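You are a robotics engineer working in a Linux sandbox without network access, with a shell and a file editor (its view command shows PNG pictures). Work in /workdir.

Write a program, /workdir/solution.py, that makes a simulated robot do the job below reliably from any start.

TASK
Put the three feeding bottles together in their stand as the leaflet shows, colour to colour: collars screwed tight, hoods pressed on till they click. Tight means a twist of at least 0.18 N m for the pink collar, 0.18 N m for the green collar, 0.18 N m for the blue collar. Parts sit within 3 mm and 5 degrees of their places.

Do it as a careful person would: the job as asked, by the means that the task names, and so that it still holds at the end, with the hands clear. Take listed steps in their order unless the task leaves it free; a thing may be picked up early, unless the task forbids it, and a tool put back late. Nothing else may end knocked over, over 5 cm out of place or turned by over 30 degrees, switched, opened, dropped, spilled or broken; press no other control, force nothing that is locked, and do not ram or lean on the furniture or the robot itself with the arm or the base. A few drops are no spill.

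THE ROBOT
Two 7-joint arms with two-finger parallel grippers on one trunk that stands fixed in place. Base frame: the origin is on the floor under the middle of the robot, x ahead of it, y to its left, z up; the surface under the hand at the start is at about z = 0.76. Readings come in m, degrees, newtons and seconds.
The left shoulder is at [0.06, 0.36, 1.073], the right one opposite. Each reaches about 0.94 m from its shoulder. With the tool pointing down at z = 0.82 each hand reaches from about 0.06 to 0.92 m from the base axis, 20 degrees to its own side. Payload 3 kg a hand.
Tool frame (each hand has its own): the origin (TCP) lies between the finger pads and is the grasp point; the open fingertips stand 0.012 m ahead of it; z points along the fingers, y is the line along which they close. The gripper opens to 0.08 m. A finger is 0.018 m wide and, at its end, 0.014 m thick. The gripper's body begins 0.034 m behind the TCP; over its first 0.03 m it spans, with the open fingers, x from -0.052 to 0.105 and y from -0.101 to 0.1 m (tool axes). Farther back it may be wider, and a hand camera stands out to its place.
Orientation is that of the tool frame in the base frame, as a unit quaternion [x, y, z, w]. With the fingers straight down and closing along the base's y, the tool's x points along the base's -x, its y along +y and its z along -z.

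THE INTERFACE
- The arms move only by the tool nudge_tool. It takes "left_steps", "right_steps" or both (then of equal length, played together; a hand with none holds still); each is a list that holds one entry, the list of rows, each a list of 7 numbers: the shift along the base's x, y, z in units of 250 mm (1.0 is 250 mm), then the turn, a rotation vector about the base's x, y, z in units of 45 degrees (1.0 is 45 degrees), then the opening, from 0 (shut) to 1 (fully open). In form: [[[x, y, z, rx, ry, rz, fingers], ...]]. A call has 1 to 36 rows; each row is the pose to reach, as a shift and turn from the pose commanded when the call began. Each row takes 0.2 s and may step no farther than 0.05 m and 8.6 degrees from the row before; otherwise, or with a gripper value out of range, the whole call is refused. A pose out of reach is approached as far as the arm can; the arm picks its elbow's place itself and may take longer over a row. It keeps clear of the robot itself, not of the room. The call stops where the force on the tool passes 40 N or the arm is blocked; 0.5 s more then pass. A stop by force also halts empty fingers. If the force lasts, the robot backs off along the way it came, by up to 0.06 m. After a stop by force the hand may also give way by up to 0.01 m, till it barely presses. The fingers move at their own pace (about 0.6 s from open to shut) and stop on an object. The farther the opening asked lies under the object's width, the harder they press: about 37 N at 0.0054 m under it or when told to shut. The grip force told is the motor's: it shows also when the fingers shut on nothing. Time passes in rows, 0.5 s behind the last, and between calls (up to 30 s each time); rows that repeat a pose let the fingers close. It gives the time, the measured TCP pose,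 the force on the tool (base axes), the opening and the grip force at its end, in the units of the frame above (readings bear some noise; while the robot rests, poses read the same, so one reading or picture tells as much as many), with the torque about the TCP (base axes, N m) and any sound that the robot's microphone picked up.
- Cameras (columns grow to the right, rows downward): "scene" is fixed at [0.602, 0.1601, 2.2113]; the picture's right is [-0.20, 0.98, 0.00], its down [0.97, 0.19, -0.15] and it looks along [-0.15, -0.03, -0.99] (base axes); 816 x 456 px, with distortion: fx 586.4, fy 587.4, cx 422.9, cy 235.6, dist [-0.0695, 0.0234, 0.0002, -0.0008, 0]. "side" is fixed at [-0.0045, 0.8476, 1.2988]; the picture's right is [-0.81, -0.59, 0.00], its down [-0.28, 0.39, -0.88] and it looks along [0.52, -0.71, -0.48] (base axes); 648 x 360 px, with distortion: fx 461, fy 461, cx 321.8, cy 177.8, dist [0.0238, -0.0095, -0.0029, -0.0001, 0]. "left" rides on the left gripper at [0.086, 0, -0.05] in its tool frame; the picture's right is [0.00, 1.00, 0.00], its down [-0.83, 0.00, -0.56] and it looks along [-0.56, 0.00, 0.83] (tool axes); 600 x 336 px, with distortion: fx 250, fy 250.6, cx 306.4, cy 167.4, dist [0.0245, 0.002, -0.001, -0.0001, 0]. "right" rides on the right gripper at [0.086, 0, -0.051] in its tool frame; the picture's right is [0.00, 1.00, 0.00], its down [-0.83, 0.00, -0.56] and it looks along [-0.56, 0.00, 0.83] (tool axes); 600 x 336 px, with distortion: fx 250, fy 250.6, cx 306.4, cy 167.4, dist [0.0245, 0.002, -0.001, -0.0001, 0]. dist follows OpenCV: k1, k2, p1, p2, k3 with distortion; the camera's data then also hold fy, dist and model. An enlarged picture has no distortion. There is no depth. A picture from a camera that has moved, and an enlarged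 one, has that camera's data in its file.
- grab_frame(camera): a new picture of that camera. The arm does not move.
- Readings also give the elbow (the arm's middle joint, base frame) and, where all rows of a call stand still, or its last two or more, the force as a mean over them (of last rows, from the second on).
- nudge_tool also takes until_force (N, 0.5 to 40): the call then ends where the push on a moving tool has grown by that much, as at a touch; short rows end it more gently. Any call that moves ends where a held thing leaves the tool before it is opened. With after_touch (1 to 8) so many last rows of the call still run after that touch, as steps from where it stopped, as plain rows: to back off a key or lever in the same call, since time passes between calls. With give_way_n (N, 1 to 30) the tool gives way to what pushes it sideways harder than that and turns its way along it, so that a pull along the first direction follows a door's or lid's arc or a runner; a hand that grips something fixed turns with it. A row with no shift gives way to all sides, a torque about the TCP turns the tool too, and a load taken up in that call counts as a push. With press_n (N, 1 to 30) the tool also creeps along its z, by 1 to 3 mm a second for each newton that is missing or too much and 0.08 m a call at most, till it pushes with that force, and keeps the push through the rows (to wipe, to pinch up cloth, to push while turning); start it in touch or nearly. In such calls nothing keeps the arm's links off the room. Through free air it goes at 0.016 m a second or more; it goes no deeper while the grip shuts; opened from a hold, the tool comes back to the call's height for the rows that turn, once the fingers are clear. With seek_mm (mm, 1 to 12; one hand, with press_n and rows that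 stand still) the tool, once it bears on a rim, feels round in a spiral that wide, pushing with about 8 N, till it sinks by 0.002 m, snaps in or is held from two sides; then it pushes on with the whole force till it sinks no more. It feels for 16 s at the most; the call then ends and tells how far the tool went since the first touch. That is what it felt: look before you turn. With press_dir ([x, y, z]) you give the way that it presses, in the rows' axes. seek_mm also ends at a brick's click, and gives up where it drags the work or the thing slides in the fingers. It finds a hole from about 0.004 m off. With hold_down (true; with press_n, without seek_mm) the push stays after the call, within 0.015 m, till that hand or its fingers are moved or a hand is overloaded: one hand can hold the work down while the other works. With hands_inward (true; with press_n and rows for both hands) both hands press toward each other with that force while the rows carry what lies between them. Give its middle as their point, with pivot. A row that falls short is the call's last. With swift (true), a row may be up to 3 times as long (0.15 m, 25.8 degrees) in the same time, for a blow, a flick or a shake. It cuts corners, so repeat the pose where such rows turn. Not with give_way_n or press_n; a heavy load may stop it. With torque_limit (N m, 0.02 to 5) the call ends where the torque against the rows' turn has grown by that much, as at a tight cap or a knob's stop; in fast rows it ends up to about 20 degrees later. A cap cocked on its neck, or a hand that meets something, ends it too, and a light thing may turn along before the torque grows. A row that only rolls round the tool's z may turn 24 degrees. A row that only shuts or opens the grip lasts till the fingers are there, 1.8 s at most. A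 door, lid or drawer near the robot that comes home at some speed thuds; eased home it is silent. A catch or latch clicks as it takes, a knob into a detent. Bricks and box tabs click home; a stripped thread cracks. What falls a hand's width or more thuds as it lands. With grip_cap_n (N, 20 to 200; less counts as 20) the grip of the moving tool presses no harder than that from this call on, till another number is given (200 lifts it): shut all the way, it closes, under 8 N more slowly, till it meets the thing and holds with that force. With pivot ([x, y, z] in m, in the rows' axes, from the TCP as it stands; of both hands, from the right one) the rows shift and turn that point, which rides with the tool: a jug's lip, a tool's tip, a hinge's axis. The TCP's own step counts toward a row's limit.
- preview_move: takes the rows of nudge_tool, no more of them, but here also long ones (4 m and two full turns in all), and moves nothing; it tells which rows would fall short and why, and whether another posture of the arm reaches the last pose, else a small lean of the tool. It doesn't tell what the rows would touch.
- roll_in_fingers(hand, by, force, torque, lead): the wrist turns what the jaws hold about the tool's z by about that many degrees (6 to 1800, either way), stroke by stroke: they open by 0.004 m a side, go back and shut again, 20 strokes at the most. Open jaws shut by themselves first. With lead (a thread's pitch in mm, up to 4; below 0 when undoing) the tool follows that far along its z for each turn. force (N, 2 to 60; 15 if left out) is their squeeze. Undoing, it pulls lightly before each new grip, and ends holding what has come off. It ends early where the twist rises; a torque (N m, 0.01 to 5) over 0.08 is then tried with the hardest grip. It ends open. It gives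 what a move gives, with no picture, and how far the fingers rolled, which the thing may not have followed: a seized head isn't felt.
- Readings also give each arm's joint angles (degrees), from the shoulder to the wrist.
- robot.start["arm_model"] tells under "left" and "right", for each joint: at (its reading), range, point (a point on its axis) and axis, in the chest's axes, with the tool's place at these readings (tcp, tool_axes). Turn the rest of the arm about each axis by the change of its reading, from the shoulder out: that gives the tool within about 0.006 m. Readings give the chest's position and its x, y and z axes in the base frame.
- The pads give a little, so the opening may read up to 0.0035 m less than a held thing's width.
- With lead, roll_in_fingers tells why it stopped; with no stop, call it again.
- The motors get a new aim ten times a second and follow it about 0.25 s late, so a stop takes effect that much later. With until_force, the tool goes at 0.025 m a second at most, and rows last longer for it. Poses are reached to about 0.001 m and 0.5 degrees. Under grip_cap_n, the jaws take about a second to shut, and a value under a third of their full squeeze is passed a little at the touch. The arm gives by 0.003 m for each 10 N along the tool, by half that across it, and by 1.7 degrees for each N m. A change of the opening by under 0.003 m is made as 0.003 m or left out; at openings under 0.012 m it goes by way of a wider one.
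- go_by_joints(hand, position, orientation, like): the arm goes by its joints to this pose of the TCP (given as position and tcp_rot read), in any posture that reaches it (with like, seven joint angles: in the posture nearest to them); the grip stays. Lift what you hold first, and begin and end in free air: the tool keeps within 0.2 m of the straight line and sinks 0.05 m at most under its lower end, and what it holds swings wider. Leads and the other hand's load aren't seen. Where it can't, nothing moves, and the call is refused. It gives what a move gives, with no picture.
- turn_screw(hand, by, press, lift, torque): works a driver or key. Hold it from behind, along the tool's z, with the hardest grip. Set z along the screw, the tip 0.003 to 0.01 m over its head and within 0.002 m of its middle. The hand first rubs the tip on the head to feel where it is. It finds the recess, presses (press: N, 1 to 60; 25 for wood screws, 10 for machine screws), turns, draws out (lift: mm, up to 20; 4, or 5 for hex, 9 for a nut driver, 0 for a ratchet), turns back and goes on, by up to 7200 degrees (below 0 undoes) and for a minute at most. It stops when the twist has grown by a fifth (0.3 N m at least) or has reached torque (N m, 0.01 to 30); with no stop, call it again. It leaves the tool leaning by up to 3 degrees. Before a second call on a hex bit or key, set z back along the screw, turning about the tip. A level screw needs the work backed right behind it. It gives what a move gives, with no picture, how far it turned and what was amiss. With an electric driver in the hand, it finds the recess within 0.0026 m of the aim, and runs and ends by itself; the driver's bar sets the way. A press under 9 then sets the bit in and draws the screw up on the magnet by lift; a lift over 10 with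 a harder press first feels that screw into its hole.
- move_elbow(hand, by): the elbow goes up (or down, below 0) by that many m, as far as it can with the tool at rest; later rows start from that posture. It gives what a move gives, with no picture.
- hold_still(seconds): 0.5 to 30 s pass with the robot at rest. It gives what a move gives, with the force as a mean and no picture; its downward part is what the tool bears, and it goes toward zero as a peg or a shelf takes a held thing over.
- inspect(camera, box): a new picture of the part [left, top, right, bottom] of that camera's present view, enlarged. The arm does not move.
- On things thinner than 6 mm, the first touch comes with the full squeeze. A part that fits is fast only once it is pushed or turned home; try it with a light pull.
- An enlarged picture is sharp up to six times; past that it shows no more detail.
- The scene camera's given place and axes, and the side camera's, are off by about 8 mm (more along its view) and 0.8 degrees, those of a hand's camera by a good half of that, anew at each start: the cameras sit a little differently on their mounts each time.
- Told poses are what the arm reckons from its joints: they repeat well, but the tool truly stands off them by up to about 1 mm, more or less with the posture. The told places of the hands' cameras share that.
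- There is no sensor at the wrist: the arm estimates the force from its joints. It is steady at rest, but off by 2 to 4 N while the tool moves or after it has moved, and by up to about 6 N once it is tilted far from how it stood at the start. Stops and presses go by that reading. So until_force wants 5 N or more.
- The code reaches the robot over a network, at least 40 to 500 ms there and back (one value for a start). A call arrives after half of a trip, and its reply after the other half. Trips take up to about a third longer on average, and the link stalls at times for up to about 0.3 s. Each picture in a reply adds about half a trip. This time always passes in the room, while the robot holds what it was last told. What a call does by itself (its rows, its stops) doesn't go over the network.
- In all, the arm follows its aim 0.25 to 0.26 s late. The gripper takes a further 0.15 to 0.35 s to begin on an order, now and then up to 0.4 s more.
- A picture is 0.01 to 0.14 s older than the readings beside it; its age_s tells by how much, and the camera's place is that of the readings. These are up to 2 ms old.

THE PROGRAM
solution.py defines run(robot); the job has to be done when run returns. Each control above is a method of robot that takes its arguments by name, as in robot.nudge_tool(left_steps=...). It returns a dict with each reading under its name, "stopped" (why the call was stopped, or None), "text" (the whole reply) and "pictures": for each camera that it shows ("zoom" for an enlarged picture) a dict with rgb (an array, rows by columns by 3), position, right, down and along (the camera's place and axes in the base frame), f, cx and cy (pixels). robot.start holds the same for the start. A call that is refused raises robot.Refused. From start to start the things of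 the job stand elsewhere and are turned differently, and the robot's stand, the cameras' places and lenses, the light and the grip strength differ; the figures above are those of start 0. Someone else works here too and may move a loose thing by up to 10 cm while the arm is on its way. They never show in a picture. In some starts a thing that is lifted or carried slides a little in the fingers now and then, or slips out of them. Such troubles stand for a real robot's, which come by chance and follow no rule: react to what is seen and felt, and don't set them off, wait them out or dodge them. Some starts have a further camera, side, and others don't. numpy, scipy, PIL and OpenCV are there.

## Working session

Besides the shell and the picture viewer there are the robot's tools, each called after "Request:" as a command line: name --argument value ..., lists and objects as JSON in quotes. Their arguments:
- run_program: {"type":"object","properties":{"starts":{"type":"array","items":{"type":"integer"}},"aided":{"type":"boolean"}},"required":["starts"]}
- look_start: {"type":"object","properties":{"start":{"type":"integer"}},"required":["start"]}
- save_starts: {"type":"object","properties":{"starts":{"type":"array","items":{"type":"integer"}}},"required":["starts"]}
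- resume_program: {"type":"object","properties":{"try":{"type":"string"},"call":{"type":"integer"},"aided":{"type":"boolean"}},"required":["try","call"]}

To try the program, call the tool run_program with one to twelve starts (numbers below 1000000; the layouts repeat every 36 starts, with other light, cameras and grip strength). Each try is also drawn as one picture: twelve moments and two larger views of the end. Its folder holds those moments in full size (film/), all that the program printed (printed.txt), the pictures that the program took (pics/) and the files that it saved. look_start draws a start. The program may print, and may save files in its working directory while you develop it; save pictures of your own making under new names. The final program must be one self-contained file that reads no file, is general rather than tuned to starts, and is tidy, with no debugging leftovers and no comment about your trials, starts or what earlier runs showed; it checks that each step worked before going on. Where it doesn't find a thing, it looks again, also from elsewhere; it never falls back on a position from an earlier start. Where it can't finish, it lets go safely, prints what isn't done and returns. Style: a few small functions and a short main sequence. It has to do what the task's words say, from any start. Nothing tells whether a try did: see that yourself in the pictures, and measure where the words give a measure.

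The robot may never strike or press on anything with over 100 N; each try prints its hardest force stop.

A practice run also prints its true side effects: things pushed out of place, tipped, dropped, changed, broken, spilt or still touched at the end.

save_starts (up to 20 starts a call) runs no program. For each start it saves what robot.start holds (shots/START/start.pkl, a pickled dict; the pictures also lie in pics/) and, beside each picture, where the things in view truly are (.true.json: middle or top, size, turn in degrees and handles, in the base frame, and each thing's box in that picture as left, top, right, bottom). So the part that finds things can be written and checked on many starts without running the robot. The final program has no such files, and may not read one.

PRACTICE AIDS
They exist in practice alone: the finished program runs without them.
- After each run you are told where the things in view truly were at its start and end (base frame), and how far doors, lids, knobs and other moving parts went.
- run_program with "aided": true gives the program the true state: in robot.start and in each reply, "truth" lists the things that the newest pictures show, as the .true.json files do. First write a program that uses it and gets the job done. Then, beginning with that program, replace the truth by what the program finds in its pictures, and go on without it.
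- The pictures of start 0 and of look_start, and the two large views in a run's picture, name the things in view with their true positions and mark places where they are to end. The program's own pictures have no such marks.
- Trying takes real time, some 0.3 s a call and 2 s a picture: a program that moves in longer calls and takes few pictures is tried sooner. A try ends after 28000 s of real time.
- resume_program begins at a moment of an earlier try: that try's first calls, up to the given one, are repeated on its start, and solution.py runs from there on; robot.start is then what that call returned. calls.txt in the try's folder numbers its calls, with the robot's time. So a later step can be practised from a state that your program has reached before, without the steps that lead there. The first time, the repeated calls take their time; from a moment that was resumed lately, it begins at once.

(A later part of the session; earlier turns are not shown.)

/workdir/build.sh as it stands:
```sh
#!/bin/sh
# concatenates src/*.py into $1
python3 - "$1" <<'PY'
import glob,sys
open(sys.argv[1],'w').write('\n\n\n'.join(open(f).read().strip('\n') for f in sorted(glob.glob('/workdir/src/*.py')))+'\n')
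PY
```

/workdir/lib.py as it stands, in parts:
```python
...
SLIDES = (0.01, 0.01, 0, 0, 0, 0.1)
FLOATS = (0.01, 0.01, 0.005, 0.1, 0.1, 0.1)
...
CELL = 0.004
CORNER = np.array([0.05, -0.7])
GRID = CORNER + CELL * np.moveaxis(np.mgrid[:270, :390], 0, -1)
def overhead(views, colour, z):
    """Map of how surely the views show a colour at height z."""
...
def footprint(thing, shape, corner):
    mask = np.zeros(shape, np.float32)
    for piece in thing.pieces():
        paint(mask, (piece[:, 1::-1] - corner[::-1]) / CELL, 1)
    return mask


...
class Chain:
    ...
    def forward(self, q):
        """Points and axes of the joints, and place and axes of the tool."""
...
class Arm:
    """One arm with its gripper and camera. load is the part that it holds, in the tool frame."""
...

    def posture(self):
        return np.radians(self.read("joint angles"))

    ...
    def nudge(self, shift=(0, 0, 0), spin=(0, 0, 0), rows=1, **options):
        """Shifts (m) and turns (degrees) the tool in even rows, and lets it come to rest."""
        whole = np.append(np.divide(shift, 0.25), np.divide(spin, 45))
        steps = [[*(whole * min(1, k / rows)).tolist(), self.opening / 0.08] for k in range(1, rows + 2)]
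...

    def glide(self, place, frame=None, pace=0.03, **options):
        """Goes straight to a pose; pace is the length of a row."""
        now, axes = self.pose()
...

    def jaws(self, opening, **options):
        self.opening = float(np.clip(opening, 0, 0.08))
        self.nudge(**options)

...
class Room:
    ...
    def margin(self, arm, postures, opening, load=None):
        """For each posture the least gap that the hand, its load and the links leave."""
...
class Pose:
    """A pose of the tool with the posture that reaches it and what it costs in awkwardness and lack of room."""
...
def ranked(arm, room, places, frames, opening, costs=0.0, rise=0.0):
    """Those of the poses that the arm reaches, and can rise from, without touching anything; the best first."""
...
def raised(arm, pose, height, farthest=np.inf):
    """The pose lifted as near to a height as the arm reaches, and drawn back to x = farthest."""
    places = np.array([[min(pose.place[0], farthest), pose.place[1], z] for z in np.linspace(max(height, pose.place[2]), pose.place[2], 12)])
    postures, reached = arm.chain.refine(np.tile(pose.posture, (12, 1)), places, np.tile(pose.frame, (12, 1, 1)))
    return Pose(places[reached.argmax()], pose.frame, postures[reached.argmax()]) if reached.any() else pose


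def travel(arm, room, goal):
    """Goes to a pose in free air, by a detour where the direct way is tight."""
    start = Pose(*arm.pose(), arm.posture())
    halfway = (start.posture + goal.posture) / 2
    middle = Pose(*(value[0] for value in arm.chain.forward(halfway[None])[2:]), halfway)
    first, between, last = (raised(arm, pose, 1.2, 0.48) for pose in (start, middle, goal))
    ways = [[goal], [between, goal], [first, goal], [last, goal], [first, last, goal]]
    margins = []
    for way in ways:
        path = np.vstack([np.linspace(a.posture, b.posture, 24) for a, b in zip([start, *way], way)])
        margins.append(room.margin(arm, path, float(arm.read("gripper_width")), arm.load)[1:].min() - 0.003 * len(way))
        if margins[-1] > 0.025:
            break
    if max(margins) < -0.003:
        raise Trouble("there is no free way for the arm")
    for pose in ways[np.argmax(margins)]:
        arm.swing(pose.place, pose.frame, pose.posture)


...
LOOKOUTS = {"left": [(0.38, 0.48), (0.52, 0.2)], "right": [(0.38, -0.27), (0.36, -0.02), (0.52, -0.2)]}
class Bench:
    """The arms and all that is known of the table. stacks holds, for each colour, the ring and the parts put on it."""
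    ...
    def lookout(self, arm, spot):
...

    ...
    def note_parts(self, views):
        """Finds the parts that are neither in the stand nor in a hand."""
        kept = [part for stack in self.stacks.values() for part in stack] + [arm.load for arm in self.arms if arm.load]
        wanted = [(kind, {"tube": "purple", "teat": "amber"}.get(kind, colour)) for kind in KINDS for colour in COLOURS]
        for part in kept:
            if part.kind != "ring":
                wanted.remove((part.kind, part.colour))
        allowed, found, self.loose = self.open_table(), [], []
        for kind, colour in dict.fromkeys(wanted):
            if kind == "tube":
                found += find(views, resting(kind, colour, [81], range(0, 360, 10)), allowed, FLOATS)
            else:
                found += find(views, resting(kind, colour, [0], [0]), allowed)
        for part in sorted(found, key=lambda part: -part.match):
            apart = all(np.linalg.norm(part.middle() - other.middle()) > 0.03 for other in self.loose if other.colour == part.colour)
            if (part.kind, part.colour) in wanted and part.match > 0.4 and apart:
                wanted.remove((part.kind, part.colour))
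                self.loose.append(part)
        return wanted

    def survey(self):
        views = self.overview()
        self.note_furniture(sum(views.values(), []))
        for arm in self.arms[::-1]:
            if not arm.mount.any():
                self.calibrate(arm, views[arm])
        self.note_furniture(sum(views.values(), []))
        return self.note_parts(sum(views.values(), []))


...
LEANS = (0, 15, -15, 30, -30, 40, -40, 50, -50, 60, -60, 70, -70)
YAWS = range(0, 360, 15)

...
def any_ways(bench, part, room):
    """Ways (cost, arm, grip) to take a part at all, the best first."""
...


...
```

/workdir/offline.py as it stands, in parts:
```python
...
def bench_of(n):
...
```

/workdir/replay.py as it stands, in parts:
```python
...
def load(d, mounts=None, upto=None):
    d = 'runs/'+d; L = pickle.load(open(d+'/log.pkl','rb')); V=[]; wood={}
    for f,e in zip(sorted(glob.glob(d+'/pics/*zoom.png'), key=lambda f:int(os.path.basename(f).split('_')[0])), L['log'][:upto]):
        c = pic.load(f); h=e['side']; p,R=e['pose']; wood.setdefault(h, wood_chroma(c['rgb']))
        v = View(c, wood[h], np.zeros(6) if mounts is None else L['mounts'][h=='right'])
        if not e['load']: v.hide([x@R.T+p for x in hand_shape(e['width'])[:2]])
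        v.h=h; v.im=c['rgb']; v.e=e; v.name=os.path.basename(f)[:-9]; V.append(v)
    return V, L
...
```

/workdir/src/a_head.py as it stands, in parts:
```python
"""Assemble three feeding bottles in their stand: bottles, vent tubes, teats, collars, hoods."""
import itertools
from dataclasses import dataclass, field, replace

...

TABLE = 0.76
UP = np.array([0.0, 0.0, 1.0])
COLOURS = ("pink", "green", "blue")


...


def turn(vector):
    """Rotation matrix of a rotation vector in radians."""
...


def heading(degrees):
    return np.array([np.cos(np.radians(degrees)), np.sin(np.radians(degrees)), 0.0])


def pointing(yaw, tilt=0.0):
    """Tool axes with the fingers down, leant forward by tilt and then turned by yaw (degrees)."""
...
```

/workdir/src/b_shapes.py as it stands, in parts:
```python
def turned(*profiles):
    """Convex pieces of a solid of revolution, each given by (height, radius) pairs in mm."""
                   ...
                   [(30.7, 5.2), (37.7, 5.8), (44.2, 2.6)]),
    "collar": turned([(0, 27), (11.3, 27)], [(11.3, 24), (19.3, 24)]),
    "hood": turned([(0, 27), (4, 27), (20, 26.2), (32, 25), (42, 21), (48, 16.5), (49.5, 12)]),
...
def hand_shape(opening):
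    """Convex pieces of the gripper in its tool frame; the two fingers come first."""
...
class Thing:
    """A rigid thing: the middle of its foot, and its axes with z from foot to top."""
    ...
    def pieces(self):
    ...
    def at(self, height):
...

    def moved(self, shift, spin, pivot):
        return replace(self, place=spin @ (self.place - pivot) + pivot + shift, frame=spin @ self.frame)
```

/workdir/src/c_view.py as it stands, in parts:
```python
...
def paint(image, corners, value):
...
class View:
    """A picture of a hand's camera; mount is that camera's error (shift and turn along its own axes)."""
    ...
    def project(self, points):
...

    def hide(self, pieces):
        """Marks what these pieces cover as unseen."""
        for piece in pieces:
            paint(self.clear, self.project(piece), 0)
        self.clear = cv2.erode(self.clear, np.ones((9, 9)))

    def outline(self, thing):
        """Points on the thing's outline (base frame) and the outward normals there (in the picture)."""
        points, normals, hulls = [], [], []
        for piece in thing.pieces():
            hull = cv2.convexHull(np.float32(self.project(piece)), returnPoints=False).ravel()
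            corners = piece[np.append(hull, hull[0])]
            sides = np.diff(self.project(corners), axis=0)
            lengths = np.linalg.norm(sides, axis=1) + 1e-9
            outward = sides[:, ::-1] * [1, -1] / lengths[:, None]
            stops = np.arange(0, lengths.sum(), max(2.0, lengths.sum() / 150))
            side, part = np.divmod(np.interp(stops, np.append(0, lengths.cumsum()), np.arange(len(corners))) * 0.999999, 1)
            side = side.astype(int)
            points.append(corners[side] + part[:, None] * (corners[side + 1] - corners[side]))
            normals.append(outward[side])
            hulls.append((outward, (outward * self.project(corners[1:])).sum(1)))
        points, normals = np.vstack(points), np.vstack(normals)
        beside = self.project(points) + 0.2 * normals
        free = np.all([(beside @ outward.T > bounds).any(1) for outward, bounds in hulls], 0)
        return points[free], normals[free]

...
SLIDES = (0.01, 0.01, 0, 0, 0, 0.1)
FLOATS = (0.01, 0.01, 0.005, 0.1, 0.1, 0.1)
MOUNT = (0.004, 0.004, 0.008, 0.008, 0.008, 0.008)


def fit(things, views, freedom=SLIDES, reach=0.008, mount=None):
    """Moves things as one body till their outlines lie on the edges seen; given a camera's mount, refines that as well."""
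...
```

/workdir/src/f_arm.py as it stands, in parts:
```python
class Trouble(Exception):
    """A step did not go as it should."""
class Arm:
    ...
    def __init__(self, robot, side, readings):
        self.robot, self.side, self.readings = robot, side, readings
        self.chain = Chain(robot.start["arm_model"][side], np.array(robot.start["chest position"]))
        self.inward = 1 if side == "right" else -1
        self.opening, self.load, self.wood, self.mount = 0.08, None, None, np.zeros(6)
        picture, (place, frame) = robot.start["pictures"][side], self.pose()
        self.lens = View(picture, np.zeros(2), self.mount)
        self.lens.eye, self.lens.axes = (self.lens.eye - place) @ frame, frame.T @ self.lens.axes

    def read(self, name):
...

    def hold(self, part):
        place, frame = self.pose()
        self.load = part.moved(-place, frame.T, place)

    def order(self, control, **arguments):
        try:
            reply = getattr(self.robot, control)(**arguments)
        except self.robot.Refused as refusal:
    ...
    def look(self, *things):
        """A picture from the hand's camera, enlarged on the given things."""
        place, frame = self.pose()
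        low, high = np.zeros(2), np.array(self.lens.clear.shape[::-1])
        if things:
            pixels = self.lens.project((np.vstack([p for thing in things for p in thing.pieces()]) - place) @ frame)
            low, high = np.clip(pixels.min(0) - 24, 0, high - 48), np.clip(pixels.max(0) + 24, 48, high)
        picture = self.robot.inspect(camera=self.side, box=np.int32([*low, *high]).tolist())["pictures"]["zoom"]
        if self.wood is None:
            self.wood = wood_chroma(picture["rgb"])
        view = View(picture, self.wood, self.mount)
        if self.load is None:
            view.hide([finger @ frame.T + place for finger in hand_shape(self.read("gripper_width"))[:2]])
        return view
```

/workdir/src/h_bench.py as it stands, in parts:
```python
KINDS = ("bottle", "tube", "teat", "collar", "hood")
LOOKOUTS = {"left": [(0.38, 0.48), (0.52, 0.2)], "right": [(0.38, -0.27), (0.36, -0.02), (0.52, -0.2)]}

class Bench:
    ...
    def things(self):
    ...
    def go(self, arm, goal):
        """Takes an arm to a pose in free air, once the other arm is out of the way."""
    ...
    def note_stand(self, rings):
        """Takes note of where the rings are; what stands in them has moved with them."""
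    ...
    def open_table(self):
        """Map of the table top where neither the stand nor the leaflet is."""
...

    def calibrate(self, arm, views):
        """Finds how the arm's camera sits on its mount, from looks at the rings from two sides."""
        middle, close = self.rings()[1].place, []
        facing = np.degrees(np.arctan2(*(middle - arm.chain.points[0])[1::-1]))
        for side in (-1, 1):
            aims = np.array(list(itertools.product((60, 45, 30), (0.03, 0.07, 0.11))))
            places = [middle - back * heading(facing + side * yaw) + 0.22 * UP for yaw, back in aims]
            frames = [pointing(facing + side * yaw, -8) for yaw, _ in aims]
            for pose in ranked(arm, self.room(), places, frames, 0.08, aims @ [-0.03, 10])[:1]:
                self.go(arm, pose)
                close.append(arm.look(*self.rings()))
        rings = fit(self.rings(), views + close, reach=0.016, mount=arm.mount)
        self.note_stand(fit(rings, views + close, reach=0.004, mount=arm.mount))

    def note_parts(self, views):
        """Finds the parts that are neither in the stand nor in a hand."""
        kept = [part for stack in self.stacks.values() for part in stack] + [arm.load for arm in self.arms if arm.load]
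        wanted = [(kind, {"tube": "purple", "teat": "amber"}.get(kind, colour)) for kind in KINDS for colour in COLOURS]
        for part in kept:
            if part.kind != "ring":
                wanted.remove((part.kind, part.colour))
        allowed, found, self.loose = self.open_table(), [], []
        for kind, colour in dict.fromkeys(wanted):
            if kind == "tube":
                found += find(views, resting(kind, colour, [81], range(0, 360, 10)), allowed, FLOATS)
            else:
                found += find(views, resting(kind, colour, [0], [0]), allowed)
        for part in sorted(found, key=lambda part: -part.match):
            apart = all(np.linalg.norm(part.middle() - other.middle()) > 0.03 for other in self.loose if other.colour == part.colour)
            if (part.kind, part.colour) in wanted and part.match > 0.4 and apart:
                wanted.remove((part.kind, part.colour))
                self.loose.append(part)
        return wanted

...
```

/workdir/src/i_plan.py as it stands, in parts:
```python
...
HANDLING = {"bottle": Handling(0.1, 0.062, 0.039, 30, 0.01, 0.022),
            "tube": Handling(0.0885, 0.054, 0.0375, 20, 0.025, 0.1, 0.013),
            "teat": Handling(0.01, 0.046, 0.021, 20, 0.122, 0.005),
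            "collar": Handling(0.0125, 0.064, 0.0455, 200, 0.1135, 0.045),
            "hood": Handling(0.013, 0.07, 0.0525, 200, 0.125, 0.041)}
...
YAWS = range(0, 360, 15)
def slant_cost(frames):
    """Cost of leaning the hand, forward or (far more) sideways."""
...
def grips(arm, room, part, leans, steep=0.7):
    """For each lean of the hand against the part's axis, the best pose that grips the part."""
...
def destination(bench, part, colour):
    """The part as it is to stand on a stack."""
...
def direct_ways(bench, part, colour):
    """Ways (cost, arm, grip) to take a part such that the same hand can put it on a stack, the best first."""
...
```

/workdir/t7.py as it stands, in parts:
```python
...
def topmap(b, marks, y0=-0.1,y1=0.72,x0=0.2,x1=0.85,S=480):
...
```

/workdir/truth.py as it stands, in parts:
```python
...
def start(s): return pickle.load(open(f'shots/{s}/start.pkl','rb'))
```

```bash
cd /workdir
python3 - <<'E'
s=open('src/a_head.py').read()
s=s.replace("import itertools\n","import copy\nimport itertools\n")
s=s.replace('''def heading(''','''def aligning(a, b):
    """The least rotation that takes the direction a to b."""
    axis = np.cross(a, b)
    return turn(axis * np.arctan2(np.linalg.norm(axis), a @ b) / (np.linalg.norm(axis) + 1e-12))


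def heading(''')
open('src/a_head.py','w').write(s)

s=open('src/b_shapes.py').read()
s=s.replace('''    "collar": turned(''','''    "nipple": turned([(11, 14.4), (15.7, 14.4), (22, 13), (25.7, 10.8), (30.7, 5.7)], [(30.7, 5.2), (37.7, 5.8), (44.2, 2.6)]),
    "collar": turned(''')
s=s.replace('''    def moved(self''','''    def lean(self):
        """Degrees between its axis and the vertical."""
        return np.degrees(np.arccos(np.clip(self.frame[2, 2], -1, 1)))

    def moved(self''')
open('src/b_shapes.py','w').write(s)

s=open('src/c_view.py').read()
old=s[s.index('    def hide(self'):s.index('    def outline(self')]
new='''    def hiding(self, pieces):
        """The view with all that these pieces cover marked as unseen."""
        view, clear = copy.copy(self), np.ones_like(self.clear)
        for piece in pieces:
            paint(clear, self.project(piece), 0)
        view.clear = self.clear * cv2.erode(clear, np.ones((9, 9)))
        return view

    def in_tool(self, place, frame):
        """The whole view, in the frame of a tool at this pose."""
        view = copy.copy(self)
        view.eye, view.axes, view.clear = (self.eye - place) @ frame, frame.T @ self.axes, np.ones_like(self.clear)
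        return view

'''
s=s.replace(old,new)
s=s.replace("FLOATS = (0.01, 0.01, 0.005, 0.1, 0.1, 0.1)\n","FLOATS = (0.01, 0.01, 0.005, 0.1, 0.1, 0.1)\nSLIPS = (0.005, 0.001, 0.005, 0, 0.1, 0)\n")
open('src/c_view.py','w').write(s)

s=open('src/f_arm.py').read()
s=s.replace('''        picture, (place, frame) = robot.start["pictures"][side], self.pose()
        self.lens = View(picture, np.zeros(2), self.mount)
        self.lens.eye, self.lens.axes = (self.lens.eye - place) @ frame, frame.T @ self.lens.axes
''','''        self.lens = View(robot.start["pictures"][side], np.zeros(2), self.mount).in_tool(*self.pose())
''')
s=s.replace('''        self.load = part.moved(-place, frame.T, place)
''','''        load = part.moved(-place, frame.T, place)
        axis = load.frame[:, 2]
        pinched = load.at(-load.place @ axis)
        self.load = load.moved(pinched * [0, -1, 0], aligning(axis, axis * [1, 0, 1]), pinched)
''').replace('''    def hold(self, part):
''','''    def hold(self, part):
        """Takes note of a part as the load, which the jaws have centred between them."""
''')
old=s[s.index('        view = View(picture, self.wood'):]
s=s.replace(old,'''        own = hand_shape(self.read("gripper_width"))[:2] + (self.load.pieces() if self.load else [])
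        return View(picture, self.wood, self.mount).hiding([piece @ frame.T + place for piece in own])

    def check_load(self, view):
        """Sees how the load sits in the fingers now."""
        load, = fit([self.load], [view.in_tool(*self.pose())], SLIPS, 0.01)
        if load.match < 0.35:
            raise Trouble(f"the {load} is not seen in the fingers")
        self.load = replace(load, place=load.place * [1, 0, 1])
''')
open('src/f_arm.py','w').write(s)

s=open('src/h_bench.py').read()
s=s.replace("(0.38, 0.48)","(0.37, 0.5)")
old=s[s.index('    def calibrate'):s.index('    def note_parts')]
new='''    def calibrate(self, arm, views):
        """Finds how the arm's camera sits on its mount, from looks at the rings from several sides."""
        middle, close = self.rings()[1].place, []
        facing = np.degrees(np.arctan2(*(middle - arm.chain.points[0])[1::-1]))
        for side, height in ((-1, 0.22), (0, 0.1), (1, 0.22)):
            aims = np.array(list(itertools.product((75, 60, 45, 30), (0.02, 0.06, 0.1), (0, 0.03, 0.06))))
            places = [middle - back * heading(facing + side * yaw) + (height + rise) * UP for yaw, back, rise in aims]
            frames = [pointing(facing + side * yaw, -8) for yaw in aims[:, 0]]
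            for pose in ranked(arm, self.room(), places, frames, 0.08, aims @ [-0.03, 10, 15], 0.05)[:1]:
                self.go(arm, pose)
                close.append(arm.look(*self.rings()))
        rings = fit(self.rings(), views + close, reach=0.016, mount=arm.mount)
        self.note_stand(fit(rings, views + close, reach=0.004, mount=arm.mount))

'''
s=s.replace(old,new)
s=s.replace("all(np.linalg.norm(part.middle() - other.middle()) > 0.03","all(np.linalg.norm((part.middle() - other.middle())[:2]) > 0.025")
s+='''
    def confirm(self, arm):
        """A wide look from where the arm is, to see that no part lies where none is known."""
        view = arm.look()
        known = [piece for thing in self.things() for piece in thing.pieces()]
        rest = view.hiding(known)
        strange = sum(overhead([rest], colour, TABLE + 0.01) for colour in (*COLOURS, "purple", "amber")) * self.open_table()
        if cv2.blur(np.float32(strange), (5, 5)).max() > 0.3:
            raise Trouble("something on the table has moved")
        return view
'''
open('src/h_bench.py','w').write(s)

s=open('src/i_plan.py').read()
s=s.replace("200, 0.1135, 0.045)","200, 0.1135, 0.053)")
s+='''

def foreseen(bench, kind):
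    """The bench as it will be when the parts of a kind are put on."""
    later = copy.copy(bench)
    later.loose = [part for part in bench.loose if KINDS.index(part.kind) >= KINDS.index(kind)]
    later.stacks = {colour: stack + [destination(bench, replace(stack[0], kind=k), colour) for k in KINDS[len(stack) - 1:KINDS.index(kind) + 1]]
                    for colour, stack in bench.stacks.items()}
    return later


def standing_poses(bench, arm, colour):
    """Poses in which the arm's load stands in its place on a stack, the best first."""
    how, level = HANDLING[arm.load.kind], pointing(0)
    frames = np.array([turn(np.radians(yaw) * UP) @ aligning(level @ arm.load.frame[:, 2], UP) @ level for yaw in YAWS])
    places = destination(bench, arm.load, colour).place + how.drop * UP - frames @ arm.load.place
    return ranked(arm, bench.room(*bench.stacks[colour]), places, frames, how.opening, slant_cost(frames), how.clear + 0.015)


def open_spots(bench, radius):
    """Places on the table with room round them, those within easy reach of both arms first."""
    free = np.uint8(bench.open_table())
    free = cv2.erode(free, np.ones((11, 11))) * (sum(footprint(thing, free.shape, CORNER) for thing in bench.things()) == 0)
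    room = cv2.distanceTransform(np.uint8(free), cv2.DIST_L2, 5) * CELL
    scores = (room > radius + 0.008) * (1 + np.minimum(room, radius + 0.04) - 0.15 * np.linalg.norm(GRID - [0.42, 0.1], axis=2))
    while scores.max() > 0:
        row, column = np.unravel_index(scores.argmax(), scores.shape)
        yield GRID[row, column]
        cv2.circle(scores, (int(column), int(row)), 12, 0, -1)


def resting_pose(bench, arm):
    """A pose that lays the arm's load down where it will be easy to take."""
    held, frame, options = arm.held(), arm.pose()[1], []
    if held.lean() < 30:
        frame = aligning(held.frame[:, 2], UP) @ frame
    frames = np.array([turn(np.radians(yaw) * UP) @ frame for yaw in range(0, 360, 45)])
    opening = min(0.08, float(arm.read("gripper_width")) + 0.018)
    outline, fingers = np.vstack(arm.load.pieces()) @ frame.T, np.vstack(hand_shape(opening)) @ frame.T
    middle, z = frames @ arm.load.middle(), TABLE + max(0.001 - outline[:, 2].min(), 0.006 - fingers[:, 2].min())
    radius = np.linalg.norm((outline - frame @ arm.load.middle())[:, :2], axis=1).max()
    later, colour = foreseen(bench, held.kind), held.colour if held.colour in COLOURS else bench.rings()[1].colour
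    for spot in itertools.islice(open_spots(bench, radius), 8):
        poses = ranked(arm, bench.room(), np.c_[spot - middle[:, :2], np.full(8, z)], frames, opening, rise=0.06)
        for pose in poses[:6 if held.lean() > 30 else 1]:
            ways = direct_ways(later, arm.load.moved(pose.place, pose.frame, np.zeros(3)), colour)
            options.append((0.3 * pose.cost + (ways[0][0] if ways else 20), pose))
        if options and min(cost for cost, _ in options) < (3.3 if held.lean() > 30 else 0.7):
            break
    if not options:
        raise Trouble(f"there is no room to put the {held} down")
    return min(options, key=lambda option: option[0])[1]


def screw_stroke(bench, colour):
    """The arm, first pose and angle of the best stroke for turning a collar."""
    room, collar, options = bench.room(*bench.stacks[colour]), bench.stacks[colour][-1], []
    for arm in bench.arms:
        for pose in grips(arm, room, replace(collar, frame=np.eye(3)), [0]).values():
            postures = np.tile(pose.posture, (20, 1))
            postures[:, 6] = (arm.chain.low[6] + arm.chain.high[6]) / 2 + np.radians(np.arange(-142.5, 150, 15))
            frames, margins = arm.chain.forward(postures)[3], room.margin(arm, postures, pose.opening)
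            for first, count in itertools.product(range(16), (4, 6, 8, 11)):
                if first + count < 20 and margins[first:first + count + 1].min() > 0.003:
                    cost = pose.cost - count / 4 - 100 * min(0.012, margins[first:first + count + 1].min()) + abs(first + count / 2 - 9.5) / 20
                    yaw = np.degrees(np.arctan2(-frames[first, 1, 0], -frames[first, 0, 0]))
                    options.append((cost, arm, replace(pose, frame=pointing(yaw), posture=postures[first]), 15 * count))
    if not options:
        raise Trouble(f"no hand can turn the {collar}")
    return min(options, key=lambda option: option[0])[1:]
'''
open('src/i_plan.py','w').write(s)
s=open('replay.py').read()
s=s.replace('''if not e['load']: v.hide([x@R.T+p for x in hand_shape(e['width'])[:2]])''','''v=v.hiding([x@R.T+p for x in hand_shape(e['width'])[:2]+(Thing(**e['load']).pieces() if e['load'] else [])])''')
open('replay.py','w').write(s)
E
python3 - <<'E'
import sys; sys.path.insert(0,'/workdir')
import os; os.chdir('/workdir')
import truth, numpy as np
m=truth.start(0)['arm_model']
for s in m: print(s, m[s]['axis'][6], m[s]['tool_axes'][2], m[s]['range'][6], m[s]['at'][6])
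E
grep -h -i -m3 "stopped\|touch" runs/007_start0/printed.txt runs/015_start0/printed.txt | cut -c1-300; tail -5 runs/015_start0/calls.txt | cut -c1-200; cat devlib.py | head -70
```

```text
left [-0.0031, -0.0001, 1.0] [0.0031, 0.0001, -1.0] [-209.0, 119.0] 26.05
right [0.0011, 0.0, -1.0] [0.0011, 0.0, -1.0] [-209.0, 119.0] 12.29
down t 13.2 [0.5474, 0.2119, 0.8809] F [0.4, -2.6, 0.0] T [-0.17, -0.13, 0.0] w 0.0391 21.2 stop: stopped in row 8 (left hand): the force on the tool changed by as much as was asked; the commanded pose now lies on the row's line, as far along as the tool got ["stopped in row 8 (left hand): the force
down t 36.5 [0.5444, 0.211, 0.9174] F [-3.0, -2.7, -0.9] T [-0.24, -0.19, 0.23] w 0.0374 18.3 stop: stopped in row 2 (left hand): the force on the tool changed by as much as was asked; the commanded pose now lies on the row's line, as far along as the tool got ["stopped in row 2 (left hand): the for
down t 62.4 [0.547, 0.2119, 0.9032] F [1.1, 0.1, 3.0] T [-0.05, -0.03, 0.2] w 0.0199 17.5 stop: stopped in row 7 (right hand): the force on the tool changed by as much as was asked; the commanded pose now lies on the row's line, as far along as the tool got ["stopped in row 7 (right hand): the force
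touch t 198.6 [0.5474, 0.2127, 0.9114] F [-0.5, -0.2, 1.9] T [-0.04, -0.11, 0.09] w 0.0525 36.7 stop: stopped in row 5 (right hand): the force on the tool changed by as much as was asked; the commanded pose now lies on the row's line, as far along as the tool got ["stopped in row 5 (right hand): the
dict_keys(['stopped', 'text', 'clock', 'left_position', 'left_tcp_rot', 'left_contact_force', 'left_mean force', 'left_wrist_torque', 'left_gripper_width', 'left_grasp_force', 'left_joint angles', 'left_elbow', 'right_position', 'right_tcp_rot', 'right_contact_force', 'right_mean force', 'right_wris
116 210.2 s nudge_tool
117 210.4 s inspect
118 212.4 s nudge_tool
119 213.8 s nudge_tool
120 213.9 s inspect
import numpy as np, pickle
from scipy.spatial.transform import Rotation as Rot
DOWN = np.diag([-1.0, 1.0, -1.0])
def ori(yaw=0, tilt=0, roll=0):
    return Rot.from_euler("ZYX", [yaw, -tilt, roll], degrees=True).as_matrix() @ DOWN
class Dev:
    def __init__(s, robot):
        s.robot = robot; s.r = dict(robot.start); s.grip = {"left": 1.0, "right": 1.0}
        for h in s.grip:
            if s.r.get(h+"_grasp_force",0) > 5: s.grip[h]=0.0
            else: s.grip[h]=min(1,s.r.get(h+"_gripper_width",.08)/.08)
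    def upd(s, r):
        s.r.update(r); return r
    def pose(s, h):
        return np.array(s.r[h + "_position"]), Rot.from_quat(s.r[h + "_tcp_rot"]).as_matrix()
    def show(s, h, tag=""):
        r = s.r
        print(tag, "t", r["clock"], r[h + "_position"], "F", r[h + "_contact_force"], "T", r[h + "_wrist_torque"], "w", r[h + "_gripper_width"], r[h + "_grasp_force"], "stop:", r["stopped"],
              [l for l in r["text"].split("\n") if not l.startswith(("left", "right", "chest", "clock"))])
    def move(s, h, p=None, R=None, grip=None, step=0.035, turn=7.0, hold=0, spin=None, **kw):
        p0, R0 = s.pose(h)
        p = p0 if p is None else np.array(p, float); R = R0 if R is None else R
        if grip is not None: s.grip[h] = grip
        rv = Rot.from_matrix(R @ R0.T).as_rotvec(degrees=True)
        if spin is not None: rv = np.array([0, 0, spin], float)
        n = int(max(1, np.ceil(np.linalg.norm(p - p0) / step), np.ceil(np.linalg.norm(rv) / turn)))
        if n + hold > 36:
            s.move(h, (p + p0) / 2, Rot.from_rotvec(rv / 2, degrees=True).as_matrix() @ R0, step=step, turn=turn, **kw)
            if s.r["stopped"]: return s.r
            return s.move(h, p, R, step=step, turn=turn, hold=hold, **kw)
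        rows = [[*map(float, (p - p0) / 0.25 * min(1, k / n)), *map(float, rv / 45 * min(1, k / n)), s.grip[h]] for k in range(1, n + 1 + hold)]
        return s.upd(s.robot.nudge_tool(**{h + "_steps": [rows]}, **kw))
    def jaw(s, h, width, **kw):
        s.grip[h] = width / 0.08
        return s.upd(s.robot.nudge_tool(**{h + "_steps": [[[0, 0, 0, 0, 0, 0, s.grip[h]]] * 2]}, **kw))
    def cam(s, name):
        if name in ("left", "right"):
            p, R = s.pose(name); c = dict(s.robot.start["pictures"].get(name) or dict(f=250, cx=306.4, cy=167.4))
            c.update(position=p + R @ [0.086, 0, -0.05], right=R @ [0, 1, 0], down=R @ [-0.825, 0, -0.565], along=R @ [-0.565, 0, 0.825])
            return c, (600, 336)
        c = s.robot.start["pictures"][name]; return c, c["rgb"].shape[1::-1]
    def zoom(s, name, P, radius):
        c, (W, H) = s.cam(name)
        d = np.array(P) - c["position"]; z = d @ c["along"]
        u = c["cx"] + c["f"] * (d @ c["right"]) / z; v = c["cy"] + c["f"] * (d @ c["down"]) / z; r = c["f"] * radius / z
        box = [int(max(0, u - r)), int(max(0, v - r)), int(min(W, u + r)), int(min(H, v + r))]
        return s.robot.inspect(camera=name, box=box)["pictures"]["zoom"]
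```

```bash
cd /workdir && python3 - <<'E'
s=open('src/i_plan.py').read()
s=s.replace("+ np.radians(np.arange(-142.5, 150, 15))","+ arm.inward * np.radians(np.arange(-142.5, 150, 15))")
open('src/i_plan.py','w').write(s)
s=open('src/f_arm.py').read()
s=s.replace('''    def posture(self):''','''    def width(self):
        return float(self.read("gripper_width"))

    def posture(self):''')
s=s.replace('hand_shape(self.read("gripper_width"))','hand_shape(self.width())')
s=s.replace('''    def jaws(self''','''    def touch(self, place):
        """Goes gently toward a place; tells whether something was met on the way."""
        return bool(self.glide(place, pace=0.005, until_force=7)["stopped"])

    def press(self, force, turn_by=0, rows=6, **options):
        """Pushes straight down with a force, turning about the vertical meanwhile."""
        return self.nudge(spin=turn_by * UP, rows=rows, press_n=force, press_dir=[0, 0, -1], **options)

    def jaws(self''')
open('src/f_arm.py','w').write(s)
for f in ('src/g_room.py','src/i_plan.py'):
    s=open(f).read().replace('float(arm.read("gripper_width"))','arm.width()'); open(f,'w').write(s)
s=open('src/g_room.py').read()
s=s.replace("return Pose(places[reached.argmax()], pose.frame, postures[reached.argmax()]) if reached.any() else pose","return replace(pose, place=places[reached.argmax()], posture=postures[reached.argmax()]) if reached.any() else pose")
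s=s.replace('''def travel(''','''def rise(arm, by):
    """Lifts the tool straight up, as far as the arm reaches."""
    place, frame = arm.pose()
    arm.glide(raised(arm, Pose(place, frame, arm.posture()), place[2] + by).place)


def travel(''')
open('src/g_room.py','w').write(s)
s=open('src/h_bench.py').read()
s=s.replace('''        return wanted

''','''        for stack in self.stacks.values():
            for kind, colour in dict.fromkeys(wanted):
                if KINDS.index(kind) == len(stack) - 1 and (colour == stack[0].colour or colour not in COLOURS):
                    perched = Thing(kind, colour, np.append(stack[-1].place[:2], TABLE + HANDLING[kind].seat + 0.005), np.eye(3))
                    self.loose += [part for part in fit([perched], views, FLOATS, 0.015) if part.match > 0.5]

''').replace("        return self.note_parts(","        self.note_parts(")
open('src/h_bench.py','w').write(s)
E
cat > src/j_skills.py <<'E'
def pick(bench, arm, part, grip):
    """Takes a loose part, following it by eye on the way down."""
    bench.go(arm, raised(arm, grip, grip.place[2] + 0.2))
    wide = bench.confirm(arm)
    arm.jaws(grip.opening)
    arm.glide(grip.place + 0.055 * UP, grip.frame)
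    lies = part.lean() > 30 or part.place[2] > TABLE + 0.004
    seen, = fit([part], [wide, arm.look(part)], FLOATS if lies else SLIDES)
    if seen.match < 0.35:
        raise Trouble(f"the {part} is not seen where it was")
    spin = seen.frame @ part.frame.T
    place, frame = spin @ (grip.place - part.place) + seen.place, turn(Rotation.from_matrix(spin).as_rotvec() * UP) @ grip.frame
    arm.glide(place + 0.04 * UP, frame)
    if arm.glide(place, frame, pace=0.005, until_force=10)["stopped"]:
        raise Trouble(f"the fingers met something at the {part}")
    arm.jaws(0, grip_cap_n=HANDLING[part.kind].squeeze)
    if arm.width() < 0.004:
        raise Trouble(f"the fingers missed the {part}")
    arm.hold(seen)
    bench.loose.remove(part)
    rise(arm, 0.2)


def let_go(arm, opening):
    """Opens the jaws and gives the load as it was let go."""
    part, arm.load = arm.held(), None
    arm.jaws(opening)
    return part


def lay_down(bench, arm):
    """Puts the load on an open spot of the table."""
    arm.check_load(arm.look(arm.held()))
    pose = resting_pose(bench, arm)
    bench.go(arm, raised(arm, pose, pose.place[2] + 0.2))
    bench.confirm(arm)
    arm.glide(pose.place + 0.02 * UP, pose.frame)
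    arm.touch(pose.place)
    part = let_go(arm, pose.opening)
    rise(arm, 0.06)
    bench.loose += fit([part], [arm.look(part)], FLOATS if part.lean() > 30 else SLIDES, 0.015)
    rise(arm, 0.14)


def take_anyhow(bench, part):
    """Takes a part by whatever grip there is room for; a neighbour that hems it in is set aside first."""
    ways = any_ways(bench, part, bench.room(part))
    if not ways or ways[0][0] > 6:
        for neighbour in sorted(bench.loose, key=lambda other: np.linalg.norm(other.middle() - part.middle()))[1:5]:
            freed, moves = any_ways(bench, part, bench.room(part, neighbour)), any_ways(bench, neighbour, bench.room(neighbour))
            if freed and moves and (not ways or max(freed[0][0], moves[0][0]) < ways[0][0] - 2):
                pick(bench, moves[0][1], neighbour, moves[0][2])
                lay_down(bench, moves[0][1])
                ways = any_ways(bench, part, bench.room(part))
                break
    if not ways:
        raise Trouble(f"no hand can get at the {part}")
    pick(bench, ways[0][1], part, ways[0][2])
    return ways[0][1]


def make_room(bench):
    """Sets aside the parts that bottles in the stand would hem in."""
    for arm in bench.arms:
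        if arm.load:
            lay_down(bench, arm)
    for part in list(bench.loose):
        if part.kind != "bottle" and part in bench.loose:
            later = any_ways(bench, part, foreseen(bench, part.kind).room(part))
            if not later or later[0][0] > 3.5:
                bottles = [other for other in bench.loose if other.kind == "bottle"]
                early = any_ways(bench, part, bench.room(part, *bottles))
                if early and (not later or early[0][0] < later[0][0] - 1.5):
                    lay_down(bench, take_anyhow(bench, part))


def suits(part, kind, colour):
    return part.kind == kind and (part.colour == colour or part.colour not in COLOURS)


def fetch(bench, kind, colour):
    """Gets a part into a hand such that it can go on a stack, and gives that arm."""
    for _ in range(4):
        arm = next((arm for arm in bench.arms if arm.load), None)
        if not arm:
            parts = [part for part in bench.loose if suits(part, kind, colour)]
            if not parts:
                raise Trouble(f"no {kind} for the {colour} bottle is to be seen")
            ways = [(*way, part) for part in parts for way in direct_ways(bench, part, colour)[:1] if way[0] < 5]
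            if ways:
                _, arm, grip, part = min(ways, key=lambda way: way[0])
                pick(bench, arm, part, grip)
            else:
                arm = take_anyhow(bench, min(parts, key=lambda part: min((way[0] for way in any_ways(bench, part, bench.room(part))), default=99)))
        well_held = suits(arm.load, kind, colour) and arm.width() > 0.6 * HANDLING[kind].width
        if well_held and any(pose.cost < 6 for pose in standing_poses(bench, arm, colour)):
            return arm
        lay_down(bench, arm)
    raise Trouble(f"the {kind} cannot be held as the {colour} bottle needs it")


def note_top(bench, colour, view):
    """Sees exactly where the top of a stack is, if the view shows it."""
    stack = bench.stacks[colour]
    if len(stack) == 1:
        others = [piece for other in bench.stacks.values() for part in other[1:] for piece in part.pieces()]
        rings = fit(bench.rings(), [view.hiding(others)], reach=0.005)
        if rings[0].match > 0.4:
            bench.note_stand(rings)
        return
    landmark = landmark_of(stack)
    seen, = fit([landmark], [view], reach=0.005)
    if seen.match > 0.4:
        stack[-1] = replace(stack[-1], place=stack[-1].place + seen.place - landmark.place)


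def landmark_of(stack):
    """What shows best where the top of a stack is."""
    top = stack[-1]
    if top.kind == "collar":
        return Thing("nipple", "amber", np.append(top.place[:2], TABLE + HANDLING["teat"].seat), np.eye(3))
    return replace(top, kind="flange") if top.kind == "tube" else top


def line_up(bench, arm, colour):
    """Brings the load, upright, just over a stack, and gives the place of the tool at which it will be home."""
    how, poses = HANDLING[arm.load.kind], standing_poses(bench, arm, colour)
    if not poses:
        raise Trouble(f"the {arm.load} cannot be brought to the {colour} bottle")
    bench.go(arm, raised(arm, poses[0], poses[0].place[2] + how.clear + 0.07))
    arm.check_load(bench.confirm(arm))
    for rounds in range(4):
        frame = aligning(arm.held().frame[:, 2], UP) @ arm.pose()[1]
        place = destination(bench, arm.load, colour).place - frame @ arm.load.place
        if rounds and np.linalg.norm((place - arm.pose()[0])[:2]) < 0.004:
            arm.glide(place + (how.clear + 0.008) * UP, frame)
            return place
        arm.glide(place + (how.clear + 0.025) * UP, frame)
        view = arm.look(arm.held(), *(bench.rings() if arm.load.kind == "bottle" else [landmark_of(bench.stacks[colour])]))
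        arm.check_load(view)
        note_top(bench, colour, view)
    raise Trouble(f"the {arm.load} does not stay still in the fingers")


def lower(arm, home):
    """Lowers the load till it is in its place, or for a collar on its thread."""
    kind = arm.load.kind
    if kind == "tube":
        if arm.touch(home + HANDLING[kind].drop * UP) and arm.pose()[0][2] > home[2] + 0.025:
            raise Trouble("the tube does not go into the neck")
        return
    enough = home[2] + {"collar": 0.0095, "hood": 0.0045}.get(kind, 0.003)
    arm.touch(home - 0.003 * UP)
    if arm.pose()[0][2] > enough and kind == "collar":
        for angle in (-20, 20):
            arm.press(12, angle)
        arm.touch(arm.pose()[0] + 0.001 * UP)
    if arm.pose()[0][2] > enough and kind != "teat":
        arm.press(10, seek_mm=5)
    if arm.pose()[0][2] > enough or arm.width() < 0.004:
        raise Trouble(f"the {arm.load} does not go home")
    if kind == "hood" and not any("snap" in arm.press(force, rows=10)["text"] for force in (24, 30)):
        raise Trouble(f"the {arm.load} did not click")


def verify(bench, arm, colour):
    """Looks at the part last put on a stack."""
    stack = bench.stacks[colour]
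    landmark = landmark_of(stack)
    top = np.append(landmark.place[:2], np.vstack(landmark.pieces())[:, 2].max())
    aims = np.array(list(itertools.product(YAWS, (0, 0.04, 0.08))))
    places = [top + 0.08 * UP - back * heading(yaw) for yaw, back in aims]
    for pose in ranked(arm, bench.room(), places, [pointing(yaw) for yaw in aims[:, 0]], arm.opening, 10 * aims[:, 1])[:1]:
        bench.go(arm, pose)
    seen, = fit([landmark], [arm.look(landmark)])
    shift = seen.place - landmark.place
    stack[-1] = replace(stack[-1], place=stack[-1].place + shift)
    if seen.match < 0.4 or np.linalg.norm(shift) > 0.005:
        raise Trouble(f"the {stack.pop()} does not sit right on the {colour} bottle")


def add(bench, kind, colour):
    """Puts the next part on a stack."""
    arm = fetch(bench, kind, colour)
    lower(arm, line_up(bench, arm, colour))
    part = let_go(arm, HANDLING[kind].opening)
    goal = destination(bench, part, colour)
    bench.stacks[colour].append(replace(goal, place=part.place) if kind == "collar" else goal)
    rise(arm, 0.08)
    verify(bench, arm, colour)


def screw_down(bench, colour):
    """Turns a collar, stroke by stroke, till it sinks no more."""
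    arm, start, angle = screw_stroke(bench, colour)
    collar, how, sunk = bench.stacks[colour][-1], HANDLING["collar"], []
    bench.go(arm, raised(arm, start, start.place[2] + 0.08))
    bench.confirm(arm)
    arm.jaws(how.opening)
    while len(sunk) * angle < 1500:
        place = collar.at(how.tips + 0.012)
        arm.glide(place + 0.002 * UP, start.frame)
        arm.glide(place, start.frame)
        arm.jaws(0, grip_cap_n=how.squeeze)
        force = 18 if collar.place[2] > TABLE + how.seat + 0.002 else 30
        arm.press(force, rows=5)
        before = arm.pose()[0][2]
        arm.press(force, -angle, rows=int(angle / 7.5))
        sunk.append(before - arm.pose()[0][2])
        collar.place = collar.place - sunk[-1] * UP
        arm.nudge(0.001 * UP)
        arm.jaws(how.opening)
        if force == 30 and sunk[-1] < 0.3 * PITCH * angle / 360:
            return rise(arm, 0.08)
        arm.nudge(0.002 * UP, angle * UP, rows=int(angle / 7.5))
    raise Trouble(f"the {collar} does not screw down")
E
cat > src/k_main.py <<'E'
def recover(bench):
    """Takes the hands up and out of the work, letting go of all but a load, and looks at the table anew."""
    for arm in bench.arms:
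        if arm.width() < 0.004:
            arm.load = None
        if not arm.load and arm.opening == 0:
            arm.jaws(arm.width() + 0.016)
        if arm.pose()[0][2] < 1.15:
            rise(arm, 1.15 - arm.pose()[0][2])
    bench.survey()


def persist(bench, step, *arguments):
    """Does a step, and after trouble looks again and tries anew."""
    for attempt in range(7):
        try:
            if attempt:
                recover(bench)
            return step(bench, *arguments)
        except Trouble as trouble:
            print(f"Trouble: {trouble}.")
    raise Trouble("it gave up")


def run(robot):
    bench = Bench(robot)
    try:
        persist(bench, recover)
        persist(bench, make_room)
        for kind, colour in itertools.product(KINDS, list(bench.stacks)):
            persist(bench, add, kind, colour)
            if kind == "collar":
                persist(bench, screw_down, colour)
    except Trouble:
        print("Not done")
    for arm in bench.arms:
        bench.go(arm, bench.lookout(arm, LOOKOUTS[arm.side][0]))
E
sed -i 's/^YAWS = range(0, 360, 15)/YAWS = range(0, 360, 15)\nPITCH = 0.003/' src/i_plan.py
cat > dev_log.py <<'E'


import pickle, time, traceback, sys
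LOG, TRACE, STATE = [], [], {}
def _plain(x):
    if isinstance(x, Thing): return dict(vars(x))
    return x
def _state(b):
    return dict(table=b.table, fixtures=[_plain(t) for t in b.fixtures], loose=[_plain(t) for t in b.loose], stacks={c: [_plain(t) for t in s] for c, s in b.stacks.items()},
                mounts=[a.mount.copy() for a in b.arms], woods=[a.wood for a in b.arms], loads=[_plain(a.load) for a in b.arms], openings=[a.opening for a in b.arms])
def say(*a):
    b = STATE["bench"]; TRACE.append("%4d %6.1f " % (STATE.get("calls", 0), b.arms[0].readings["clock"]) + " ".join(str(np.round(x, 4).tolist()) if isinstance(x, (np.ndarray, float)) else str(x) for x in a))
_init = Bench.__init__
def init(self, robot):
    _init(self, robot); STATE["bench"] = self
Bench.__init__ = init
_look = Arm.look
def look(self, *things):
    v = _look(self, *things); STATE["calls"] = STATE.get("calls", 0) + 1
    LOG.append(dict(side=self.side, pose=self.pose(), q=self.posture(), width=self.width(), load=_plain(self.load), state=_state(STATE["bench"]), call=STATE["calls"],
                    things=[_plain(t) for t in things], who=sys._getframe(1).f_code.co_name, truth=STATE.pop("truth", None)))
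    say("look", len(LOG) - 1, self.side, LOG[-1]["who"]); return v
Arm.look = look
_order = Arm.order
def order(self, control, **kw):
    try:
        return _order(self, control, **kw)
    finally:
        r = self.readings; STATE["calls"] = STATE.get("calls", 0) + 1
        STATE.setdefault("states", {})[STATE["calls"]] = pickle.dumps(_state(STATE["bench"]))
        f = sys._getframe(1)
        while f.f_code.co_name in ("nudge", "glide", "swing", "travel"): f = f.f_back
        say(" ", self.side[0], f.f_code.co_name, {k: v for k, v in kw.items() if k in ("press_n", "seek_mm", "torque_limit")} or "", self.read("position"), "F", self.read("contact_force"), "Tz", float(self.read("wrist_torque")[2]), "w", self.width(),
            (r["stopped"] or "")[:90], *[l[:150] for l in r["text"].split("\n") if "heard" in l or "seek" in l])
Arm.order = order
_fit = fit
def fit(things, views, freedom=SLIDES, reach=0.008, mount=None):
    out = _fit(things, views, freedom, reach, mount); who = sys._getframe(1).f_code.co_name
    if who not in ("find", "find_stand"):
        say("   fit", who, things[0], "moved", ((out[0].middle() - things[0].middle()) * 1000).round(1), "turned %.1f" % np.degrees(np.arccos(np.clip(out[0].frame[:, 2] @ things[0].frame[:, 2], -1, 1))), "match %.2f" % out[0].match, out[0].middle())
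    return out
def _traced(fn):
    def inner(*a, **k):
        say("==", fn.__name__, *[str(x) if not isinstance(x, (Pose, Arm)) else ("cost %.1f open %.3f" % (x.cost, x.opening) if isinstance(x, Pose) else x.side) for x in a if isinstance(x, (str, Thing, Arm, Pose))])
        try: return fn(*a, **k)
        except Trouble as t:
            if not getattr(t, "told", 0): say("!!", t); t.told = 1
            raise
    return inner
for _n in ("pick", "lay_down", "add", "screw_down", "recover", "make_room", "line_up", "lower", "verify"): globals()[_n] = _traced(globals()[_n])
def restore(b, s):
    T = lambda d: d and Thing(**{k: np.array(v) if isinstance(v, list) else v for k, v in d.items()})
    b.table = tuple(np.array(x) for x in s["table"]); b.fixtures = [T(d) for d in s["fixtures"]]; b.loose = [T(d) for d in s["loose"]]; b.stacks = {c: [T(d) for d in v] for c, v in s["stacks"].items()}
    for a, m, w, l, o in zip(b.arms, s["mounts"], s["woods"], s["loads"], s["openings"]): a.mount, a.wood, a.load, a.opening = np.array(m), np.float32(w), T(l), o
_run = run
def run(robot):
    t0 = time.time()
    try:
        globals().get("dev_run", _run)(robot)
    except Exception:
        print(traceback.format_exc()[-900:])
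    finally:
        b = STATE["bench"]
        pickle.dump(dict(log=LOG, things=[_plain(t) for t in b.things()], table=b.table, mounts=[a.mount for a in b.arms], states=STATE.get("states")), open("log.pkl", "wb"))
        open("trace.txt", "w").write("\n".join(TRACE) + "\n")
        print("real", round(time.time() - t0), "sim", b.arms[0].readings["clock"])
E
cat > dev_stop.py <<'E'
def dev_run(robot):
    bench = Bench(robot)
    recover(bench); make_room(bench)
    for kind, colour in itertools.product(KINDS[:3], list(bench.stacks)):
        add(bench, kind, colour)
E
./build.sh lib.py && cat lib.py dev_log.py dev_stop.py > solution.py && python3 -c "import solution" && python3 -m pyflakes lib.py 2>/dev/null
```

```text
(no output)
```

Request:
run_program --starts '[1]'

```text
start 1: the program ran to its end; ended at 126 s after 61 calls; force stops 0; side effects: wh fb bottle green is still touched; picture: runs/020_start1/film.png
truly, at the start (base frame, m): bottle stand middle [0.564, 0.182, 0.776], turned -103.0 degrees; pink feeding bottle middle [0.448, 0.146, 0.817], turned 1.0 degrees; vent tube middle [0.396, 0.527, 0.771], turned 127.0 degrees; teat middle [0.458, -0.12, 0.782], turned -98.0 degrees; green feeding bottle middle [0.688, 0.489, 0.817], turned 128.0 degrees; vent tube middle [0.513, 0.572, 0.775], turned 31.0 degrees; teat middle [0.361, 0.172, 0.782], turned 155.0 degrees; blue feeding bottle middle [0.591, 0.378, 0.817], turned -34.0 degrees; vent tube middle [0.405, 0.255, 0.771], turned 70.0 degrees; teat middle [0.39, 0.052, 0.782], turned 167.0 degrees; pink collar middle [0.546, -0.12, 0.769], turned -36.0 degrees; pink hood middle [0.387, -0.208, 0.785], turned -92.0 degrees; green collar middle [0.493, -0.023, 0.769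], turned -45.0 degrees; green hood middle [0.687, -0.126, 0.785], turned -28.0 degrees; blue collar middle [0.568, -0.336, 0.769], turned 109.0 degrees; blue hood middle [0.523, -0.221, 0.785], turned 105.0 degrees
truly, at the end (base frame, m): bottle stand middle [0.564, 0.182, 0.776], turned -103.0 degrees; pink feeding bottle middle [0.448, 0.146, 0.817], turned 1.0 degrees; vent tube middle [0.396, 0.527, 0.771], turned 127.0 degrees; teat middle [0.458, -0.12, 0.782], turned -98.0 degrees; green feeding bottle middle [0.567, 0.185, 0.828], turned 105.0 degrees; vent tube middle [0.513, 0.572, 0.775], turned 31.0 degrees; teat middle [0.361, 0.172, 0.782], turned 155.0 degrees; blue feeding bottle middle [0.544, 0.099, 0.827], turned -66.0 degrees; vent tube middle [0.405, 0.255, 0.771], turned 70.0 degrees; teat middle [0.39, 0.052, 0.782], turned 167.0 degrees; pink collar middle [0.546, -0.12, 0.769], turned -36.0 degrees; pink hood middle [0.387, -0.208, 0.785], turned -92.0 degrees; green collar middle [0.493, -0.023, 0.769], turned -45.0 degrees; green hood middle [0.687, -0.126, 0.785], turned -28.0 degrees; blue collar middle [0.568, -0.336, 0.769], turned 109.0 degrees; blue hood middle [0.523, -0.221, 0.785], turned 105.0 degrees
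Traceback (most recent call last):
  File "solution.py", line 1162, in run
    globals().get("dev_run", _run)(robot)
    ~~~~~~~~~~~~~~~~~~~~~~~~~~~~~~^^^^^^^
  File "solution.py", line 1174, in dev_run
    add(bench, kind, colour)
    ~~~^^^^^^^^^^^^^^^^^^^^^
  File "solution.py", line 1148, in inner
    try: return fn(*a, **k)
                ~~^^^^^^^^^
  File "solution.py", line 1033, in add
    lower(arm, line_up(bench, arm, colour))
    ~~~~~^^^^^^^^^^^^^^^^^^^^^^^^^^^^^^^^^^
  File "solution.py", line 1148, in inner
    try: return fn(*a, **k)
                ~~^^^^^^^^^
  File "solution.py", line 1009, in lower
    raise Trouble(f"the {arm.load} does not go home")
<run_path>.Trouble: the green bottle does not go home

real 208 sim 125.9
```

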